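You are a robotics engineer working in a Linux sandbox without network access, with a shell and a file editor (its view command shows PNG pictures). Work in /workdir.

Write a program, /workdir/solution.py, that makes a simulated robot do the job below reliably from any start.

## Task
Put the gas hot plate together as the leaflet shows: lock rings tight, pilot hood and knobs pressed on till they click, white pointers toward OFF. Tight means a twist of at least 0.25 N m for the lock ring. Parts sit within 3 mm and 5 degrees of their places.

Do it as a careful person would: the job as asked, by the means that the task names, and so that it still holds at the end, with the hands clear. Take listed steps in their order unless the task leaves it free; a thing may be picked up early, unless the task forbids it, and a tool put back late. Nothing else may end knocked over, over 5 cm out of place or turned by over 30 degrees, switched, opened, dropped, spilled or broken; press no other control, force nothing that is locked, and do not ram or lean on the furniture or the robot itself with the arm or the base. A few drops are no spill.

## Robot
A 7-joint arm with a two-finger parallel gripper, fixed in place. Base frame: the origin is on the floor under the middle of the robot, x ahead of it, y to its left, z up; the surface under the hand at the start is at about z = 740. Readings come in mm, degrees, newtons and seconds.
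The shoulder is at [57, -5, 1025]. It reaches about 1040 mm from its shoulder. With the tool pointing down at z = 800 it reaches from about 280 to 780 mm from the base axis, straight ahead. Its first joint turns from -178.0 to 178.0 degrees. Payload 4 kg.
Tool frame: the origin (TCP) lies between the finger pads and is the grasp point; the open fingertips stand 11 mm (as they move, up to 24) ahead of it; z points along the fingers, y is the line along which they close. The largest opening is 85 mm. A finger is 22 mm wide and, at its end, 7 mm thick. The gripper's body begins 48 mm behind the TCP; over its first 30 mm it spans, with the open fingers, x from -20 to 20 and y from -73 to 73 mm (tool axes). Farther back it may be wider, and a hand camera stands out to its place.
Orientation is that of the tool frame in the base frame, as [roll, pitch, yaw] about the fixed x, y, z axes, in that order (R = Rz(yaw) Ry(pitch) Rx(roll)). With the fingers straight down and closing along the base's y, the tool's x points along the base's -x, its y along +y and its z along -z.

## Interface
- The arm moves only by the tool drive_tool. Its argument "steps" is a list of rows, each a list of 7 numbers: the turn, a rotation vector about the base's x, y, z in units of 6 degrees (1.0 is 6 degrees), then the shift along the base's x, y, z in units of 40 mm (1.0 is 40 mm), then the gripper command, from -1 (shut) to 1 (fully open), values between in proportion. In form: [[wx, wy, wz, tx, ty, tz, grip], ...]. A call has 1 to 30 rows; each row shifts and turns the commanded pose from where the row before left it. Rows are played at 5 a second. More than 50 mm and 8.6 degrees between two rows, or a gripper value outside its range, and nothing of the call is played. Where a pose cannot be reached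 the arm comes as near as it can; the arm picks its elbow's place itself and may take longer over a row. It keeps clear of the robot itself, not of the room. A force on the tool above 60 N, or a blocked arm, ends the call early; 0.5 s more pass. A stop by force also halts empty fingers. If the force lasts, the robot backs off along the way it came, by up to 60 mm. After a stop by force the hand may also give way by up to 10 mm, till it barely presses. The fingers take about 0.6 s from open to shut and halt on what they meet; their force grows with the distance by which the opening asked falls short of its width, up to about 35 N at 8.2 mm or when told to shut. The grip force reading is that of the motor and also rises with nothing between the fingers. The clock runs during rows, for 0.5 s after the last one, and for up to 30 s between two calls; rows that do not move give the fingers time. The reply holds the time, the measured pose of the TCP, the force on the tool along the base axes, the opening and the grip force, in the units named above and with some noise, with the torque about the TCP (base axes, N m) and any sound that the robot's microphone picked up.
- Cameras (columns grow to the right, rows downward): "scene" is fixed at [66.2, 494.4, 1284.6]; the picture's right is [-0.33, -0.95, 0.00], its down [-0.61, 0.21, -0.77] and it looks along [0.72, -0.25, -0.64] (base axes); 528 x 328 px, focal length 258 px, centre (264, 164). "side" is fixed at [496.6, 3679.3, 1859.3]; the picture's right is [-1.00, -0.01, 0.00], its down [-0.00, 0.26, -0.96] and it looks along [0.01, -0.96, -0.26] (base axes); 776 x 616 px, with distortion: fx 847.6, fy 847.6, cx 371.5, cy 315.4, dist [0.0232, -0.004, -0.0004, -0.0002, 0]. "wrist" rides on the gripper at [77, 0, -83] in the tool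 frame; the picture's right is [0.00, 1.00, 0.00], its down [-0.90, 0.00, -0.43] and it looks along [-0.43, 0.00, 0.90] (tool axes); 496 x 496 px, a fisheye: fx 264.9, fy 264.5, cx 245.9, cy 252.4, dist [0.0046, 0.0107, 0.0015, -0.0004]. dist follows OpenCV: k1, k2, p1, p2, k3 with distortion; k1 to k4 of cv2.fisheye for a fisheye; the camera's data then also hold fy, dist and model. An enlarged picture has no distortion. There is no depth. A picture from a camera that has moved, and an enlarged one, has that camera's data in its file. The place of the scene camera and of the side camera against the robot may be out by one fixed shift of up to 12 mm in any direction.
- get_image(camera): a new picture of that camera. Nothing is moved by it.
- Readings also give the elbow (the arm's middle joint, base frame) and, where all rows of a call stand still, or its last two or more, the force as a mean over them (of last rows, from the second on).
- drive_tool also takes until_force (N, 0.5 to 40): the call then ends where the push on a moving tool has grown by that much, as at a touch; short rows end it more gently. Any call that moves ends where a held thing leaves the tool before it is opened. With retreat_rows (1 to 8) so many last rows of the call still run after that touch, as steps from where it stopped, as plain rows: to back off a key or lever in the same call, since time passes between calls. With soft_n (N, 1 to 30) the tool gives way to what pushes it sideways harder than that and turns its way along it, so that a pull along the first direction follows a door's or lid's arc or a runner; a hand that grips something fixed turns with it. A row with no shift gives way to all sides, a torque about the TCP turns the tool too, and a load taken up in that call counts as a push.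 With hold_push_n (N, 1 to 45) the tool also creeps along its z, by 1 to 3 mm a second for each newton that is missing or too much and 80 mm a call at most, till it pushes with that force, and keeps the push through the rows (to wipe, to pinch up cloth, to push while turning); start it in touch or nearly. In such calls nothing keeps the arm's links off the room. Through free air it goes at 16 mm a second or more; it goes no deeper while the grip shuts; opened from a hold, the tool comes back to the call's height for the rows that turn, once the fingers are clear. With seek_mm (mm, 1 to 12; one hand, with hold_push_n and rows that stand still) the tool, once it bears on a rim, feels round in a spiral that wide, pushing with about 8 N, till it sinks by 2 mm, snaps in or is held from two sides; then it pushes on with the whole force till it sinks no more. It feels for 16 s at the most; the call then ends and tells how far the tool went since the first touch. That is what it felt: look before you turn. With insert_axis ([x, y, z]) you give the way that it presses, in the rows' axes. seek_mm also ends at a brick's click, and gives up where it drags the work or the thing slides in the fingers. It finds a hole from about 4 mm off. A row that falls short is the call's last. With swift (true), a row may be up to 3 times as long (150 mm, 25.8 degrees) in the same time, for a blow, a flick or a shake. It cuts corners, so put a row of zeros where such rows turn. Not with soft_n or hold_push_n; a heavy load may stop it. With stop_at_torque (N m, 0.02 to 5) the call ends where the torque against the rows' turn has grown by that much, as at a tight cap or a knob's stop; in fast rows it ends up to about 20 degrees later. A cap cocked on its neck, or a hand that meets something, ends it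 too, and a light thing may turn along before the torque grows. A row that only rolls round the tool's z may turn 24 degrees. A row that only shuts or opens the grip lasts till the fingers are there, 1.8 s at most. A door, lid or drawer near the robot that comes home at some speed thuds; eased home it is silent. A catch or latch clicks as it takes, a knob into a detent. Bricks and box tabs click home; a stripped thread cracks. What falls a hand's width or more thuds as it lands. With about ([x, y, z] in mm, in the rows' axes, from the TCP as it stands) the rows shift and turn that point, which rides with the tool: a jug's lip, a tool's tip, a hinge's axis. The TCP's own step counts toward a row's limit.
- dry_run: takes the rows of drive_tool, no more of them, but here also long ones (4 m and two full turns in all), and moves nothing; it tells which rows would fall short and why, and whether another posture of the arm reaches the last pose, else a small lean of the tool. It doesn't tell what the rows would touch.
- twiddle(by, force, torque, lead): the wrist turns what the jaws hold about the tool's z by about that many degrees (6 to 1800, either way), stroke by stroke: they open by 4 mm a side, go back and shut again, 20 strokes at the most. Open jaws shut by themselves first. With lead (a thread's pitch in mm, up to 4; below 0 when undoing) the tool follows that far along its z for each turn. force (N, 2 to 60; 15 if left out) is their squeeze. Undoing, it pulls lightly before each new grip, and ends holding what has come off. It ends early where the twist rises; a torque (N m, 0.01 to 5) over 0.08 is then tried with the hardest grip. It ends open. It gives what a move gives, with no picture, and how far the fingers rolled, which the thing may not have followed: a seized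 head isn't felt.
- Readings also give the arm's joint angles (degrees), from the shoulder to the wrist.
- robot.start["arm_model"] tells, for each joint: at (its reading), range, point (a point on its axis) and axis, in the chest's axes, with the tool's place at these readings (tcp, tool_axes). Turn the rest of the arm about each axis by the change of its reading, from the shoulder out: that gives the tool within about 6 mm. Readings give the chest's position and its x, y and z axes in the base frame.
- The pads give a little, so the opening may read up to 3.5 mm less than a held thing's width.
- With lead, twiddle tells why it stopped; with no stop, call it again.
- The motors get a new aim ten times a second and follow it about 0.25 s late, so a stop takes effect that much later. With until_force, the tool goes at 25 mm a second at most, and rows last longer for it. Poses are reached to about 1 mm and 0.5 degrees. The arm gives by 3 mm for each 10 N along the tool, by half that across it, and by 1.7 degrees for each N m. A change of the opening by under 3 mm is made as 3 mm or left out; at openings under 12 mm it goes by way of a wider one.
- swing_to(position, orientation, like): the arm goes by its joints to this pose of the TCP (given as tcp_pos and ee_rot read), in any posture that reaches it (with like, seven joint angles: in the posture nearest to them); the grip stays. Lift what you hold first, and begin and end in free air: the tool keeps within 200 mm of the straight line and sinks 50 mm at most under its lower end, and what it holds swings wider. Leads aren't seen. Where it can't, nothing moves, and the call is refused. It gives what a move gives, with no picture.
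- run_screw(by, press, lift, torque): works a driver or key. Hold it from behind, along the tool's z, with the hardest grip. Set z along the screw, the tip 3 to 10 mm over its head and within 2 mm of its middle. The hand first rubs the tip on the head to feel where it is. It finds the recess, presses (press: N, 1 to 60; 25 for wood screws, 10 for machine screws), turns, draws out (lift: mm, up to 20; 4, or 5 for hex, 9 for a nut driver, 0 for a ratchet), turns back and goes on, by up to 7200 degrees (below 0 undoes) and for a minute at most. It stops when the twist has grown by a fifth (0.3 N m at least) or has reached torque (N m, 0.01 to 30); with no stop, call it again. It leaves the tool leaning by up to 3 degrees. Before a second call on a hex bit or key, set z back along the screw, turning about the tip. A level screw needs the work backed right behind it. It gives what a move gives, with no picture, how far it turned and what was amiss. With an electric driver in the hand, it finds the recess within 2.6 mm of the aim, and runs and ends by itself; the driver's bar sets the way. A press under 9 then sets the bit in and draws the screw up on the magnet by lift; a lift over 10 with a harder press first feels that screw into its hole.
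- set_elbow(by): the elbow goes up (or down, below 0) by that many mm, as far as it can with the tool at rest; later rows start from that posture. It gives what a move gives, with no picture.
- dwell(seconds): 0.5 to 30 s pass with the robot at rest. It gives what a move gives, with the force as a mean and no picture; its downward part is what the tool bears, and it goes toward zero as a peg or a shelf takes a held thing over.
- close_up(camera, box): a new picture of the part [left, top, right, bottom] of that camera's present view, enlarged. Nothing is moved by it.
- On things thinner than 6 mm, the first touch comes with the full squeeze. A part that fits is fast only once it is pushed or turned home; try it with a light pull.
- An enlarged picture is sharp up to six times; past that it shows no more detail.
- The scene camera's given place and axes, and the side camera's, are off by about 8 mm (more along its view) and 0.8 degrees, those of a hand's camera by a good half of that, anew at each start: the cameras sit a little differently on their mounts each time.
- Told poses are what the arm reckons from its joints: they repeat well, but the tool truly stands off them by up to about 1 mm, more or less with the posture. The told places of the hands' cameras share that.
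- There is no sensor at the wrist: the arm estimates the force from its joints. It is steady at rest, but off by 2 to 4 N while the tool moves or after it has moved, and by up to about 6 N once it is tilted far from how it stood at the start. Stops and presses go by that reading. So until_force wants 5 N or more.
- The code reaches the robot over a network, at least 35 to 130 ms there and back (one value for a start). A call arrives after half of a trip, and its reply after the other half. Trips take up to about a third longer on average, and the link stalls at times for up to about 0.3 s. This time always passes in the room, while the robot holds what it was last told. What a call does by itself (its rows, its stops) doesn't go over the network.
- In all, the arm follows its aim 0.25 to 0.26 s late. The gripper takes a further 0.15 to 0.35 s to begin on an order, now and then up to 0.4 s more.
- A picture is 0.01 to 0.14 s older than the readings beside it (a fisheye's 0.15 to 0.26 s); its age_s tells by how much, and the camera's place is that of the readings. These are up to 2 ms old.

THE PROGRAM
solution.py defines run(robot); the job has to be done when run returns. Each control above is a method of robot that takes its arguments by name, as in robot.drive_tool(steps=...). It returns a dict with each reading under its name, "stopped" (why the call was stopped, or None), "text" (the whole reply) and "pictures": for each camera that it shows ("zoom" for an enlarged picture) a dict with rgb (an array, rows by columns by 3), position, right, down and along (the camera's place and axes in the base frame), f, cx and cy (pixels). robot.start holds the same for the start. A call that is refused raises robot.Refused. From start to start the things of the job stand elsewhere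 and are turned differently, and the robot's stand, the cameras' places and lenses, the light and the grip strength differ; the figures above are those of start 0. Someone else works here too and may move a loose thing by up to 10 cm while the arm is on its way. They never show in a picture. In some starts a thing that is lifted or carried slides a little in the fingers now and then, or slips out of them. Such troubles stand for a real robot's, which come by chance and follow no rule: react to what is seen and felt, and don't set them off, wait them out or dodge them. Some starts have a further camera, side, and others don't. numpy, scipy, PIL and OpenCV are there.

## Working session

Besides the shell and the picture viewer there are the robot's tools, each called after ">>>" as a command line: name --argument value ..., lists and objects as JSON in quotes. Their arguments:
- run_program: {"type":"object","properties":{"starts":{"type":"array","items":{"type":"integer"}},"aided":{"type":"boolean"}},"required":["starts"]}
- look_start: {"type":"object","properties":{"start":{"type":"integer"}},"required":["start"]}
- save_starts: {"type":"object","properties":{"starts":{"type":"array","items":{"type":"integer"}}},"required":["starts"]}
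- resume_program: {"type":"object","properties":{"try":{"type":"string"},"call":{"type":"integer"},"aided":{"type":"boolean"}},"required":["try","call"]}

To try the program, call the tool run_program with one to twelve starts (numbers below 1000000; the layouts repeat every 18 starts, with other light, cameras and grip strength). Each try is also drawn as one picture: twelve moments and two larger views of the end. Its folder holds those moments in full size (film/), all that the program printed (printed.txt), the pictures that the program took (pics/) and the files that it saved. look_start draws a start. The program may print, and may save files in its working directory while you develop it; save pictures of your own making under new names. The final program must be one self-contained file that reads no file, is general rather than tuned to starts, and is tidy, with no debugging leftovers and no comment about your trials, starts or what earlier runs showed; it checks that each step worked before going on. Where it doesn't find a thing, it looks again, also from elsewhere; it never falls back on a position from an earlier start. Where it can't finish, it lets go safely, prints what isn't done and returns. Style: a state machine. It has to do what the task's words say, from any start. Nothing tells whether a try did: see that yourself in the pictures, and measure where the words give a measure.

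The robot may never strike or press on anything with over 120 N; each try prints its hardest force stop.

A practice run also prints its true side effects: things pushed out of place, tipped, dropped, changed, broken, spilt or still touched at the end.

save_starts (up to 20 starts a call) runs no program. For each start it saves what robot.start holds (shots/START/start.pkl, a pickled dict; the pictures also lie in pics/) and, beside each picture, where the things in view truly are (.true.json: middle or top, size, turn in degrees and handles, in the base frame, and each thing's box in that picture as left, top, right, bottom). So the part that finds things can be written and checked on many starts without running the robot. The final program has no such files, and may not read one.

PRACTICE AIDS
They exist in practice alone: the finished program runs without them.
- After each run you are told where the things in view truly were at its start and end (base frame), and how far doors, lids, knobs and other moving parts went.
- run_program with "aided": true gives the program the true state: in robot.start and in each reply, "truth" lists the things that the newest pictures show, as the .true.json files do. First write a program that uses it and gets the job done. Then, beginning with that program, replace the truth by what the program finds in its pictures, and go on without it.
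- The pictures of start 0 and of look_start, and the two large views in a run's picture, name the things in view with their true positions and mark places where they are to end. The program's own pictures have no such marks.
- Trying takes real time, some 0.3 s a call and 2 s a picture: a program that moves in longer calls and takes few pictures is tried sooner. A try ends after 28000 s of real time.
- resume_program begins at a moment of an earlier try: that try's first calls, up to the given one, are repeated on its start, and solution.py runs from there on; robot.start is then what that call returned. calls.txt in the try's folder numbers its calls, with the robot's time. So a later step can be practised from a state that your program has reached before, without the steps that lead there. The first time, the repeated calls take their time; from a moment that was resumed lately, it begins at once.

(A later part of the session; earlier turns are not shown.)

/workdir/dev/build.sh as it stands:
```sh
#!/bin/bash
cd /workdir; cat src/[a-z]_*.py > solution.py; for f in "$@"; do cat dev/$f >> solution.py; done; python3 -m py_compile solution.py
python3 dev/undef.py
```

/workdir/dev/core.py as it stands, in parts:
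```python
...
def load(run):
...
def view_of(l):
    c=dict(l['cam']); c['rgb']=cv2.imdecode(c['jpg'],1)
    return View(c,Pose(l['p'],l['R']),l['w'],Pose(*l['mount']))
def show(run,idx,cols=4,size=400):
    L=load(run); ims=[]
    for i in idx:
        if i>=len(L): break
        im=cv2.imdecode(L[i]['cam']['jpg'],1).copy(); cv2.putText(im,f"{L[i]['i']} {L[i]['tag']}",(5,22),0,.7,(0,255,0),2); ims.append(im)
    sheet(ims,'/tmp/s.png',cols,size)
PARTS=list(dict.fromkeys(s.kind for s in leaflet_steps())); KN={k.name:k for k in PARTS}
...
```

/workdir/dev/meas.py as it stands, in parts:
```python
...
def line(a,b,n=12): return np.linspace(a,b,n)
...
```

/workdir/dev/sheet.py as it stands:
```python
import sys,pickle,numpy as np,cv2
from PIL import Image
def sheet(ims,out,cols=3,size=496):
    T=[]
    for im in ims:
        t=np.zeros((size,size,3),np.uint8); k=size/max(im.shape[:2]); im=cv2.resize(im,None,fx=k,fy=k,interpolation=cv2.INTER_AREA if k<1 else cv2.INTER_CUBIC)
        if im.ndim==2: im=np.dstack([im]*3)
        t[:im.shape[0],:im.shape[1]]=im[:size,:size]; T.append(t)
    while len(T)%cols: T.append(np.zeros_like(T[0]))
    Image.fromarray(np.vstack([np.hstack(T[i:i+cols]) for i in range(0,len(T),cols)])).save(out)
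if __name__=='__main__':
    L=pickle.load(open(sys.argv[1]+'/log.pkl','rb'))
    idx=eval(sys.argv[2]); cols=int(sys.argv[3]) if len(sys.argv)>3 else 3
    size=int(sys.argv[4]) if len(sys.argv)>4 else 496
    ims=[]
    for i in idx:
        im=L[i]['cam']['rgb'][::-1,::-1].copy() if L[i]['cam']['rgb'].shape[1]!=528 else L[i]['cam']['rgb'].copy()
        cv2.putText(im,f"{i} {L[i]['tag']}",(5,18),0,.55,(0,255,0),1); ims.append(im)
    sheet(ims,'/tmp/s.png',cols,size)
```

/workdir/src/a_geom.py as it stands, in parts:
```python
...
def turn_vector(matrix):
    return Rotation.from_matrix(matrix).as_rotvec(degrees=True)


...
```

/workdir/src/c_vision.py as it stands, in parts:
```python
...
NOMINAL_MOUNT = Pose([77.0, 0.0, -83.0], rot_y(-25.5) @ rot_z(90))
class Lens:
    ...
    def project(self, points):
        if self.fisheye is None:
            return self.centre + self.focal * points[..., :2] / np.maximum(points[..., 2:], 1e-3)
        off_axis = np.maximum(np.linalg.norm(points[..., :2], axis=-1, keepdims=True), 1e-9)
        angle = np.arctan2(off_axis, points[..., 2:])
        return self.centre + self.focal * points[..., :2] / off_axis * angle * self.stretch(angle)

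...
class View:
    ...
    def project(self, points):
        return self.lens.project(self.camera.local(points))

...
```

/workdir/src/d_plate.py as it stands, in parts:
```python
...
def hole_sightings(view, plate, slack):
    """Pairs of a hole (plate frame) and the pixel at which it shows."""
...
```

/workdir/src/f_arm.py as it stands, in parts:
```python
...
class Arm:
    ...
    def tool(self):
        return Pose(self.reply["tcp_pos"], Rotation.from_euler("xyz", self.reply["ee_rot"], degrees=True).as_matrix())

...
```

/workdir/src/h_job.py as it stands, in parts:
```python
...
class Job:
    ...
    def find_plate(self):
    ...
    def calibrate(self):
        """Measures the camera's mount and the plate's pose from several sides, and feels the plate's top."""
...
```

```bash
cd /workdir/dev && cat > short.py <<'E'

MOST_TROUBLES=3
E
./build.sh dbg.py short.py; ls ../runs/026_start114/pics | wc -l; ls ../runs/026_start114/pics | sed -n '20,60p' | tr '\n' ' '
```

```text
490
038_wrist.png 041_wrist.json 041_wrist.png 045_wrist.json 045_wrist.png 049_wrist.json 049_wrist.png 052_wrist.json 052_wrist.png 053_zoom.json 053_zoom.png 059_zoom.json 059_zoom.png 064_zoom.json 064_zoom.png 069_zoom.json 069_zoom.png 080_wrist.json 080_wrist.png 081_zoom.json 081_zoom.png 086_zoom.json 086_zoom.png 093_zoom.json 093_zoom.png 098_zoom.json 098_zoom.png 1004_wrist.json 1004_wrist.png 1005_zoom.json 1005_zoom.png 1008_zoom.json 1008_zoom.png 1014_zoom.json 1014_zoom.png 1020_zoom.json 1020_zoom.png 1024_zoom.json 1024_zoom.png 1027_zoom.json 1027_zoom.png 
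```

>>> run_program --starts '[114,115]' --aided true

```text
start 114: the program ran to its end; ended at 169 s after 97 calls; force stops 0; side effects: none; picture: runs/027_start114/film.png
truly, at the start (base frame, mm): gas hot plate middle [733.0, -35.0, 786.0], turned -85.0 degrees; drip bowl middle [563.0, 239.0, 748.0], turned -93.0 degrees; large burner head middle [542.0, -227.0, 752.0], turned -90.0 degrees; large burner cap middle [533.0, 63.0, 747.0], turned 134.0 degrees; pan grate middle [841.0, 272.0, 771.0], turned 22.0 degrees; drip bowl middle [552.0, -366.0, 748.0], turned -94.0 degrees; small burner head middle [515.0, 370.0, 752.0], turned 35.0 degrees; small burner cap middle [490.0, -105.0, 747.0], turned -74.0 degrees; pan grate middle [766.0, -365.0, 771.0], turned -89.0 degrees; lock ring middle [566.0, 469.0, 746.0], turned 60.0 degrees; gas knob middle [667.0, 312.0, 753.0], turned 101.0 degrees; lock ring middle [711.0, -497.0, 746.0], turned -13.0 degrees; gas knob middle [552.0, -507.0, 753.0], turned -108.0 degrees; pilot hood middle [484.0, -38.0, 749.0], turned -3.0 degrees
truly, at the end (base frame, mm): gas hot plate middle [733.0, -35.0, 786.0], turned -85.0 degrees; drip bowl middle [563.0, 239.0, 748.0], turned -93.0 degrees; large burner head middle [542.0, -227.0, 752.0], turned -90.0 degrees; large burner cap middle [533.0, 63.0, 747.0], turned 134.0 degrees; pan grate middle [841.0, 272.0, 771.0], turned 22.0 degrees; drip bowl middle [552.0, -366.0, 748.0], turned -94.0 degrees; small burner head middle [515.0, 370.0, 752.0], turned 35.0 degrees; small burner cap middle [490.0, -105.0, 747.0], turned -74.0 degrees; pan grate middle [766.0, -365.0, 771.0], turned -89.0 degrees; lock ring middle [566.0, 469.0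, 746.0], turned 60.0 degrees; gas knob middle [667.0, 312.0, 753.0], turned 101.0 degrees; lock ring middle [711.0, -497.0, 746.0], turned -13.0 degrees; gas knob middle [552.0, -507.0, 753.0], turned -108.0 degrees; pilot hood middle [551.0, -66.0, 749.0], turned -60.0 degrees
PICK: the pilot hood is not where it was
PICK: the pilot hood is not where it was
PICK: the pilot hood is not where it was
Not done: pilot hood, drip bowl, drip bowl, lock ring, lock ring, large burner head, small burner head, large burner cap, small burner cap, pan grate, pan grate, gas knob, gas knob

start 115: the program ran to its end; ended at 865 s after 486 calls; force stops 0; side effects: none; picture: runs/027_start115/film.png
truly, at the start (base frame, mm): gas hot plate middle [627.0, 59.0, 786.0], turned -91.0 degrees; drip bowl middle [462.0, 335.0, 748.0], turned -89.0 degrees; large burner head middle [399.0, -100.0, 752.0], turned -61.0 degrees; large burner cap middle [382.0, 146.0, 747.0], turned -104.0 degrees; pan grate middle [687.0, 424.0, 771.0], turned -68.0 degrees; drip bowl middle [481.0, -242.0, 748.0], turned -11.0 degrees; small burner head middle [404.0, 224.0, 752.0], turned -79.0 degrees; small burner cap middle [437.0, 2.0, 747.0], turned -93.0 degrees; pan grate middle [647.0, -225.0, 771.0], turned -92.0 degrees; lock ring middle [402.0, 445.0, 746.0], turned -157.0 degrees; gas knob middle [394.0, 540.0, 753.0], turned -77.0 degrees; lock ring middle [413.0, -379.0, 746.0], turned 60.0 degrees; gas knob middle [757.0, -345.0, 753.0], turned -95.0 degrees; pilot hood middle [427.0, 77.0, 749.0], turned 125.0 degrees; leaflet middle [908.0, 97.0, 873.0], turned -88.0 degrees
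truly, at the end (base frame, mm): gas hot plate middle [627.0, 59.0, 786.0], turned -91.0 degrees; drip bowl middle [649.0, 151.0, 818.0], turned -119.0 degrees; large burner head middle [647.0, 151.0, 832.0], turned -32.0 degrees; large burner cap middle [647.0, 151.0, 844.0], turned -120.0 degrees; pan grate middle [647.0, 151.0, 833.0], turned -91.0 degrees; drip bowl middle [644.0, -33.0, 818.0], turned 0.0 degrees; small burner head middle [643.0, -34.0, 832.0], turned -111.0 degrees; small burner cap middle [642.0, -33.0, 844.0], turned -94.0 degrees; pan grate middle [642.0, -33.0, 833.0], turned -92.0 degrees; lock ring middle [643.0, -34.0, 819.0], turned 138.0 degrees; gas knob middle [536.0, 153.0, 827.0], turned -92.0 degrees; lock ring middle [648.0, 150.0, 819.0], turned 100.0 degrees; gas knob middle [531.0, -31.0, 827.0], turned -92.0 degrees; pilot hood middle [645.0, 58.0, 825.0], turned -164.0 degrees
The hot plate is put together.
```

```bash
cd /workdir/dev && cut -c1-210 ../runs/027_start114/out.txt | head -40; python3 - <<'E'
import sys; sys.path.insert(0,'/workdir/dev')
from core import *
d='/workdir/runs/026_start114/pics/'
fs=sorted(glob.glob(d+'*_zoom.png'),key=lambda f:int(f.split('/')[-1].split('_')[0]))[:12]
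ims=[]
for f in fs:
    im=cv2.imread(f)[...,::-1].copy(); cv2.putText(im,f.split('/')[-1][:4],(5,40),0,1.4,(0,255,0),3); ims.append(im)
sheet(ims,'/tmp/s.png',6,260)
E
```

```text
FIND_PLATE pilot hood #0 t=0.0
CALIBRATE pilot hood #3 t=8.9
   feel True left [-0.85 -0.06 15.92] F [-1.3, 0.8, 1.9] 
   plate [751.13 -34.55 809.43] yaw -86.9 tilt 0.0 mount [ 3.23  4.07 -5.21] [ 0.19 -0.14  1.31]
SURVEY pilot hood #22 t=42.6
   loose [('cap', 0.93), ('head', 0.9), ('bowl', 0.9), ('knob', 0.88), ('head', 0.98), ('knob', 0.95), ('cap', 0.93), ('bowl', 0.93), ('ring', 0.92), ('hood', 0.87), ('ring', 0.71), ('grate', 0.79), ('grate', 0
LOCATE pilot hood #38 t=65.6
   pic 12 examine s0.76 d [-2.8 -0.1 -2. ] turn [ 110.8  -34.3 -113.2] tilt 90.0 err [-1.1 -0.7 -0.5] true yaw -3.0 tilt 90 foot 740.0
   plan SET_ASIDE90  0.5 w18 (0,0,1) (-0,-0,37)
PICK pilot hood #42 t=70.2
   pic 13 hood s0.87 d [0.5 0.3 0.1] turn [-0.5  0.  -0.2] tilt 90.0 err [-0.6 -0.4 -0.5] true yaw -3.0 tilt 90 foot 740.0
   pic 14 hood s0.96 d [-0.7  0.3  0.1] turn [ 0.3 -0.  -0.1] tilt 90.0 err [-1.3 -0.1 -0.4] true yaw -3.0 tilt 90 foot 740.0
   pic 15 hold s1.00 d [ 0.3 -0.   1.3] turn [ 1.1  0.5 -0.7] tilt 89.6 err [ 0.  -0.6  0.2] true yaw -89.0 tilt 90 foot 785.0
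SET_ASIDE pilot hood #54 t=86.5
   feel True left [-0.68  0.51  4.26] F [0.6, 1.3, 1.7] above seat 0.2
LOCATE pilot hood #59 t=96.0
   pic 17 examine s0.76 d [ 0.5 -2.5 -0.3] turn [11.9  7.9 -0.6] tilt 88.9 err [-0.9 -1.  -0.6] true yaw -60.0 tilt 90 foot 738.0
   plan FIT0  14.6 w18 (32,-22,-122) (8,-49,9)
PICK pilot hood #64 t=100.7
   pic 18 hood s0.15 d [-1.7  0.6 -0. ] turn [-0. -0.  1.] tilt 88.9 err [-2.6 -0.4 -0.6] true yaw -60.0 tilt 90 foot 738.0
   TROUBLE the pilot hood is not where it was | #67 dwell   110.1 [540.3, -72.5, 827.0] [-178.8, 38.8, -149.8] F [-1.0, 0.6, -0.2] T [-0.33, -0.21, 0.5] w 34.4 0.1
RECOVER pilot hood #68 t=110.1
LOCATE pilot hood #72 t=121.9
   pic 20 examine s0.79 d [ 0.3 -0.1  0. ] turn [-0. -0.  0.] tilt 88.9 err [-0.6 -1.1 -0.6] true yaw -60.0 tilt 90 foot 738.0
   plan FIT0  16.4 w18 (43,-22,64) (40,6,-81)
PICK pilot hood #77 t=126.6
   pic 21 hood s0.16 d [-0.5  0.2  0. ] turn [ 0.  0. -0.] tilt 88.9 err [-1.1 -0.9 -0.6] true yaw -60.0 tilt 90 foot 738.0
   TROUBLE the pilot hood is not where it was | #80 dwell   133.4 [538.9, -73.3, 825.3] [179.1, -48.9, 30.2] F [0.0, 1.2, 1.5] T [-0.5, 0.16, 0.51] w 34.0 0.1
RECOVER pilot hood #81 t=133.4
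LOCATE pilot hood #85 t=144.5
   pic 23 examine s0.77 d [ 0.  -0.1  0. ] turn [ 0.  0. -0.] tilt 88.9 err [-0.6 -1.2 -0.6] true yaw -60.0 tilt 90 foot 738.0
   plan FIT0  17.6 w18 (32,-21,-122) (8,-49,9)
PICK pilot hood #90 t=149.1
   pic 24 hood s0.12 d [-0.9  0.5 -0. ] turn [-0.   0.  -1.4] tilt 88.9 err [-1.5 -0.6 -0.6] true yaw -60.0 tilt 90 foot 738.0
   TROUBLE the pilot hood is not where it was | #93 dwell   158.6 [540.8, -72.4, 827.1] [-179.1, 38.8, -150.2] F [0.8, 0.8, 0.6] T [-0.33, 0.19, 0.58] w 34.4 0.1
FINISH pilot hood #94 t=158.6
```

View /tmp/s.png

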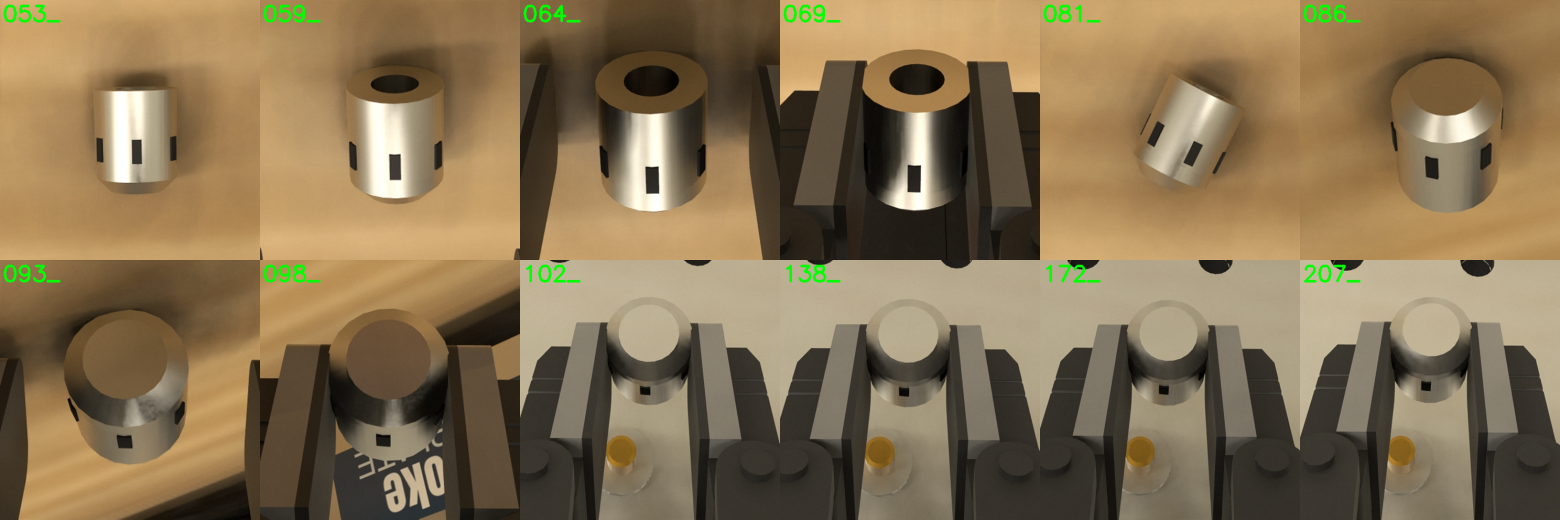

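```bash
cd /workdir/dev && cat > tcal.py <<'E'
import sys,re; sys.path.insert(0,'/workdir/dev')
from core import *
L=load(sys.argv[1]); C=[l for l in L if l['tag'].startswith('calibrate')]; F=[l for l in L if l['tag'].startswith('find_plate')]
views=[view_of(l) for l in C]; rough=find_plate(view_of(F[-1]),810); print('rough',rough.p,rough.yaw)
m,p=calibrate(views,rough,NOMINAL_MOUNT,.05); print('free',p.p,p.yaw,m.p-NOMINAL_MOUNT.p,turn_vector(m.R@NOMINAL_MOUNT.R.T))
p.p[2]=L[len(C)+len(F)]['st']['plate'][0][2]
m,p=calibrate(views,p,NOMINAL_MOUNT,1); print('felt',p.p,p.yaw,m.p-NOMINAL_MOUNT.p,turn_vector(m.R@NOMINAL_MOUNT.R.T))
ims=[]
for v,l in zip(views,C):
    S=hole_sightings(v,p,5); r=np.array([v.project(p@h)-px for h,px in S]); print(np.round(v.tool.p),len(S),'mean',r.mean(0),'max',np.abs(r).max(),'rms',r.std(0),'age',l['cam'].get('age_s'))
    im=v.rgb.astype(np.uint8)
    for (h,px),e in zip(S,r): cv2.line(im,tuple(np.round(px).astype(int)),tuple(np.round(px+30*e).astype(int)),(0,255,0),1)
    ims.append(im)
sheet(ims,'/tmp/s.png',5,330)
E
python3 tcal.py 027_start114; grep -h "^   plate" ../runs/02[0-7]_*/out.txt | cut -c10-120 | head -30; sed -n 1,19p ../runs/027_start114/trace.txt | sed -E 's/ F .* w / w /' | cut -c1-200
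```

```text
rough [746.57 -33.63 810.  ] 94.38750265592375
free [751.29 -34.55 807.61] 93.01257500388905 [ 3.3   4.05 -3.49] [ 0.15 -0.16  1.42]
felt [751.13 -34.54 809.35] 93.11323988411776 [ 3.24  4.08 -5.12] [ 0.19 -0.14  1.31]
[743. -47. 933.] 7 mean [-0.38 -0.06] max 1.392063097429002 rms [0.63 0.73] age 0.205
[704. -39. 951.] 8 mean [ 0.49 -0.18] max 1.0137054509895904 rms [0.29 0.39] age 0.198
[726. -33. 919.] 8 mean [-0.38 -0.05] max 1.2022166532473761 rms [0.55 0.48] age 0.191
[705. -24. 951.] 7 mean [-0.1   0.11] max 0.29029598724756056 rms [0.14 0.13] age 0.184
[745. -19. 933.] 7 mean [0.31 0.02] max 1.2052258679856038 rms [0.39 0.41] age 0.194
[751.32 -34.29 810.32] yaw -85.5 tilt 0.0 mount [-3.45 -2.05  2.83] [0.19 0.26 0.  ]
[732.16 113.02 811.05] yaw -96.3 tilt 0.0 mount [-2.18 -3.89  4.02] [0.01 0.   0.17]
[678.06  40.46 809.78] yaw -89.9 tilt 0.0 mount [1.84 0.55 3.63] [ 0.01 -0.12 -0.33]
[625.82 -68.27 810.67] yaw -96.9 tilt 0.0 mount [-2.81 -0.22  4.41] [0.05 0.33 0.05]
[628.39 -52.77 810.42] yaw -89.7 tilt 0.0 mount [-0.3   0.57 -2.38] [0.38 0.25 0.91]
[722.5  103.69 808.73] yaw -91.9 tilt 0.0 mount [-1.48  1.42  6.2 ] [-0.55  0.09  0.07]
[709.27  49.49 810.18] yaw -86.0 tilt 0.0 mount [-2.63  4.2   6.6 ] [-0.09 -0.05  0.12]
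[620.31  -3.54 810.04] yaw -90.0 tilt 0.0 mount [-3.96  1.33  3.86] [ 0.02  0.03 -0.3 ]
[737.45 -12.36 810.45] yaw -92.7 tilt 0.0 mount [ 0.97 -2.57 -3.5 ] [ 0.01 -0.27 -0.77]
[705.99  58.11 810.11] yaw -83.4 tilt 0.0 mount [-0.71 -3.77  5.08] [ 0.37  0.29 -0.06]
[722.66 -13.6  810.34] yaw 86.0 tilt 0.0 mount [-6.75 -1.09  3.37] [-0.23 -0.15 -0.18]
[694.47 -12.69 809.88] yaw -92.2 tilt 0.0 mount [-1.36  0.08  1.94] [ 0.19 -0.21  0.15]
[644.23  58.27 809.67] yaw -91.5 tilt 0.0 mount [5.45 2.67 2.37] [0.13 0.16 0.19]
[636.88 117.05 810.61] yaw 94.4 tilt 0.0 mount [1.28 1.41 6.72] [-0.58 -0.05 -0.61]
[ 499.1  -451.44  810.24] yaw -139.9 tilt 0.0 mount [ 7.5  -0.52 -3.36] [-0.02  0.06 -0.1 ]
[628.69 322.66 810.73] yaw -51.0 tilt 0.0 mount [-4.1   3.29 10.02] [ 0.3  -0.08 -0.52]
[577.36  25.94 810.36] yaw 90.8 tilt 0.0 mount [-3.15 -2.88  3.91] [-0.44 -0.05  0.45]
[748.68 113.76 809.68] yaw -85.6 tilt 0.0 mount [-2.56  0.52  2.94] [-0.27  0.49 -0.04]
[723.05 -13.77 810.24] yaw 85.5 tilt 0.0 mount [ 2.25 -1.01 -1.88] [0.04 0.03 0.65]
[ 499.3  -451.43  810.42] yaw -140.3 tilt 0.0 mount [-8.04  1.24  6.77] [0.51 0.34 0.28]
[627.72 323.4  810.  ] yaw -50.6 tilt 0.0 mount [ 0.38  1.96 -0.78] [ 0.4   0.11 -0.41]
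[723.33 104.92 810.15] yaw -91.4 tilt 0.0 mount [-1.02  4.24  1.56] [-0.24  0.57 -0.06]
[620.44  -3.6  810.31] yaw -90.0 tilt 0.0 mount [2.19 0.44 0.23] [ 0.02 -0.14 -0.18]
[693.65 -13.25 809.98] yaw -92.1 tilt 0.0 mount [  3.36  -2.29 -11.12] [ 0.34 -0.23 -0.36]
[636.6  117.42 810.21] yaw 94.3 tilt 0.0 mount [-1.79 -0.8  -7.28] [-0.16  0.49 -0.17]
[629.04 -52.14 810.25] yaw -89.5 tilt 0.0 mount [-2.46  1.65  1.46] [0.18 0.15 0.14]
[751.13 -34.55 809.43] yaw -86.9 tilt 0.0 mount [ 3.23  4.07 -5.21] [ 0.19 -0.14  1.31]
[644.71  58.65 809.7 ] yaw -91.3 tilt 0.0 mount [-2.07  1.52 -1.56] [ 0.06 -0.38 -0.77]
#1 swing_to   7.8 [559.7, 0.4, 1030.3] [-179.7, -15.0, -0.3] w 85.3 0.0 q [-1.6, 16.8, -1.8, 91.5, 0.4, 56.7, -0.5]
#2 dwell   8.9 [559.7, 0.3, 1030.4] [-179.7, -15.0, -0.3] w 85.3 0.0 q [-1.6, 16.8, -1.8, 91.5, 0.4, 56.7, -0.5]
#3 get_image pic 0 find_plate hood
#4 drive_tool 19  13.5 [743.5, -46.9, 933.1] [179.9, 0.1, 117.2] w 85.3 0.1 q [-7.8, 63.0, -21.1, 24.2, 18.8, 94.1, 116.6]
#5 dwell   14.6 [743.4, -46.9, 932.7] [179.9, 0.1, 117.2] w 85.3 0.0 q [-7.8, 63.0, -21.1, 24.2, 18.8, 94.0, 116.5]
#6 get_image pic 1 calibrate hood
#7 drive_tool 11  17.4 [703.6, -38.6, 951.3] [167.0, -7.5, 57.8] w 85.3 0.1 q [-9.8, 40.1, -11.8, 68.8, 9.3, 57.0, 54.6]
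#8 dwell   18.5 [703.6, -38.8, 950.9] [167.1, -7.4, 57.9] w 85.3 0.0 q [-9.8, 40.2, -11.8, 68.7, 9.4, 57.1, 54.6]
#9 get_image pic 2 calibrate hood
#10 drive_tool 11  21.3 [726.1, -32.8, 918.0] [-179.8, 0.1, -2.7] w 85.3 0.0 q [-2.5, 57.3, 1.9, 37.2, -1.8, 85.7, 1.0]
#11 dwell   22.4 [726.1, -32.6, 919.1] [-179.8, 0.0, -2.6] w 85.3 0.1 q [-2.5, 57.2, 1.9, 37.2, -1.8, 85.7, 1.0]
#12 get_image pic 3 calibrate hood
#13 drive_tool 11  25.2 [704.1, -24.4, 950.8] [-166.8, -7.4, -63.5] w 85.3 0.1 q [5.1, 39.4, 14.1, 69.8, -11.4, 56.8, -52.9]
#14 dwell   26.3 [705.0, -23.6, 950.8] [-166.8, -7.5, -63.5] w 85.3 0.0 q [5.2, 39.6, 14.2, 69.6, -11.4, 56.9, -53.1]
#15 get_image pic 4 calibrate hood
#16 drive_tool 11  29.3 [745.2, -19.5, 933.6] [-179.9, -0.1, -122.7] w 85.3 0.0 q [3.1, 62.1, 25.0, 25.1, -21.9, 94.7, -115.4]
#17 dwell   30.4 [745.1, -19.4, 933.2] [-179.9, -0.1, -122.6] w 85.3 0.1 q [3.1, 62.2, 25.0, 25.1, -21.9, 94.7, -115.4]
#18 get_image pic 5 calibrate hood
#19 drive_tool 20  36.4 [706.0, -31.9, 892.3] [179.9, 0.1, -2.6] w 19.6 0.1 q [-0.6, 54.0, 6.3, 48.8, -5.1, 77.5, 2.8]
```

View /tmp/s.png

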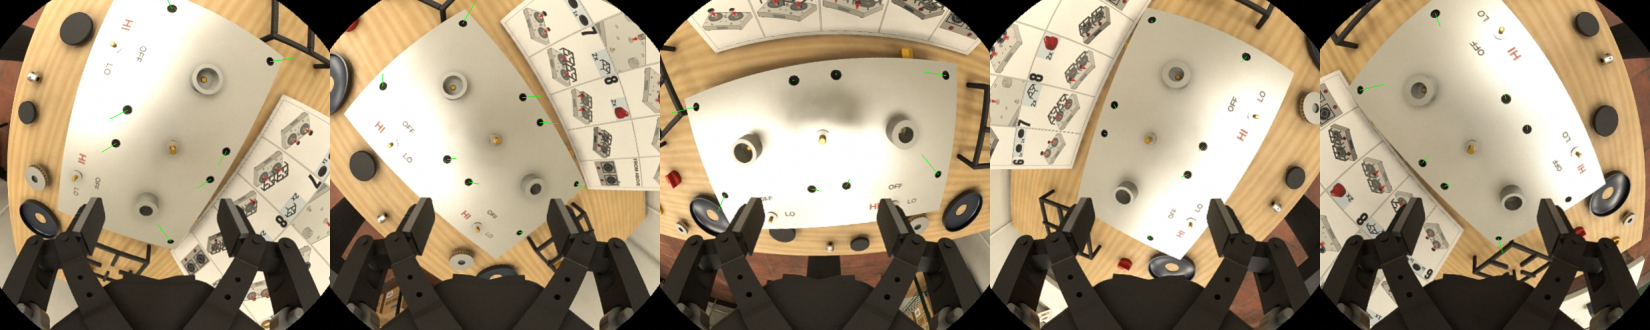

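```bash
cd /workdir; wc -l src/*.py; cat src/d_plate.py
```

```text
  214 src/a_geom.py
  205 src/b_parts.py
  227 src/c_vision.py
   93 src/d_plate.py
  212 src/e_find.py
  241 src/f_arm.py
  338 src/g_plan.py
  534 src/h_job.py
 2064 total
# ---------------------------------------------------------------- the plate and the camera's mount

def plan_view(view, centre, half, step):
    """The picture as seen from above on the level of `centre`, and each pixel's place."""
    ticks = np.arange(-half, half + step / 2, step)
    points = centre + np.stack([*np.meshgrid(ticks, ticks), np.zeros((len(ticks),) * 2)], -1)
    return view.sample(view.project(points)), points


def dark_spots(view, centre, half, step):
    """Centres of the round dark spots that are as large as the plate's holes."""
    image, points = plan_view(view, centre, half, step)
    grey = image.mean(2)
    size = int(16 / step) | 1
    ground = cv2.morphologyEx(grey, cv2.MORPH_CLOSE, cv2.getStructuringElement(cv2.MORPH_ELLIPSE, (size, size)))
    darkest = cv2.erode(grey, np.ones((size, size), np.uint8))
    mask = (grey < (ground + darkest) / 2) & (darkest < 0.62 * ground) & (ground > 55)
    count, labels, stats, _ = cv2.connectedComponentsWithStats(mask.astype(np.uint8))
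    spots = []
    for index in range(1, count):
        wide, high, area = stats[index, 2] * step, stats[index, 3] * step, stats[index, 4] * step ** 2
        slack = 1.5 + step
        if max(abs(wide - 2 * HOLE_RADIUS), abs(high - 2 * HOLE_RADIUS)) <= slack and area > 0.68 * wide * high:
            spots.append(points[labels == index].mean(0))
    return np.array(spots).reshape(-1, 3)


def find_plate(view, height):
    """The plate's pose from the pattern of its holes, or None."""
    ahead = view.on_plane(view.lens.centre - [0, 60], height)
    spots = dark_spots(view, ahead, 380, 1.0)
    best, best_count = None, 5
    for a, b in combinations(spots, 2):
        for i, j in combinations(range(len(HOLES)), 2):
            span = length(HOLES[j] - HOLES[i])
            if span > 100 and abs(length(b - a) / span - 1) < 0.06:
                turn = rot_z(bearing(b - a) - bearing(HOLES[j] - HOLES[i]))
                pose = Pose((a + b) / 2 - turn @ (HOLES[i] + HOLES[j]) / 2, turn)
                gaps = np.linalg.norm((pose @ HOLES)[:, None] - spots, axis=2).min(1)
                count = np.sum(1 - gaps[gaps < 9] / 72)
                if count > best_count:
                    best, best_count = pose, count
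    return best


def hole_sightings(view, plate, slack):
    """Pairs of a hole (plate frame) and the pixel at which it shows."""
    sightings = []
    for hole in HOLES[view.sees(plate @ HOLES, HOLE_RADIUS)]:
        spots = dark_spots(view, plate @ hole, slack + 10, 0.25)
        if len(spots) == 1 and flat_distance(spots[0], plate @ hole) < slack:
            sightings.append((hole, view.project(spots[0])))
    return sightings


def plate_moved(plate, change):
    return Pose(plate.p + change[:3], rot_z(change[3]) @ plate.R)


def calibrate(views, plate, mount, trust):
    """Refines the camera's mount and the plate's pose; `trust` weighs the height that is given for it."""
    def mount_moved(change):
        return Pose(mount.p + change[:3], rotation(change[3:]) @ mount.R)

    x, sightings, misses = np.zeros(10), [], np.ones(1)
    for slack in (18, 5):
        for view in views:
            view.camera = view.tool @ mount_moved(x[:6])
        sightings = [(view, *seen) for view in views
                     for seen in hole_sightings(view, plate_moved(plate, x[6:]), slack)]
        if len(sightings) < 20:
            raise Trouble("too few of the plate's holes show")

        def residuals(values):
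            new_mount, new_plate = mount_moved(values[:6]), plate_moved(plate, values[6:])
            return np.concatenate([view.lens.project((view.tool @ new_mount).local(new_plate @ hole)) - pixel
                                   for view, hole, pixel in sightings] + [np.full(8, trust * values[8])])

        result = least_squares(residuals, x, loss="soft_l1", f_scale=0.5)
        x, misses = result.x, result.fun
    if np.median(np.abs(misses)) > 0.8:
        raise Trouble("the pictures of the plate do not agree")
    for view in views:
        view.camera = view.tool @ mount_moved(x[:6])
    return mount_moved(x[:6]), plate_moved(plate, x[6:])


def face_plate(views, plate):
    """Of the two poses that fit the holes, the one whose outline the pictures bear out."""
    return max((plate, plate @ Pose(R=rot_z(180))),
               key=lambda pose: fit_shape(views, PLATE_TOP, pose, np.zeros(6), 1.0).support)
```

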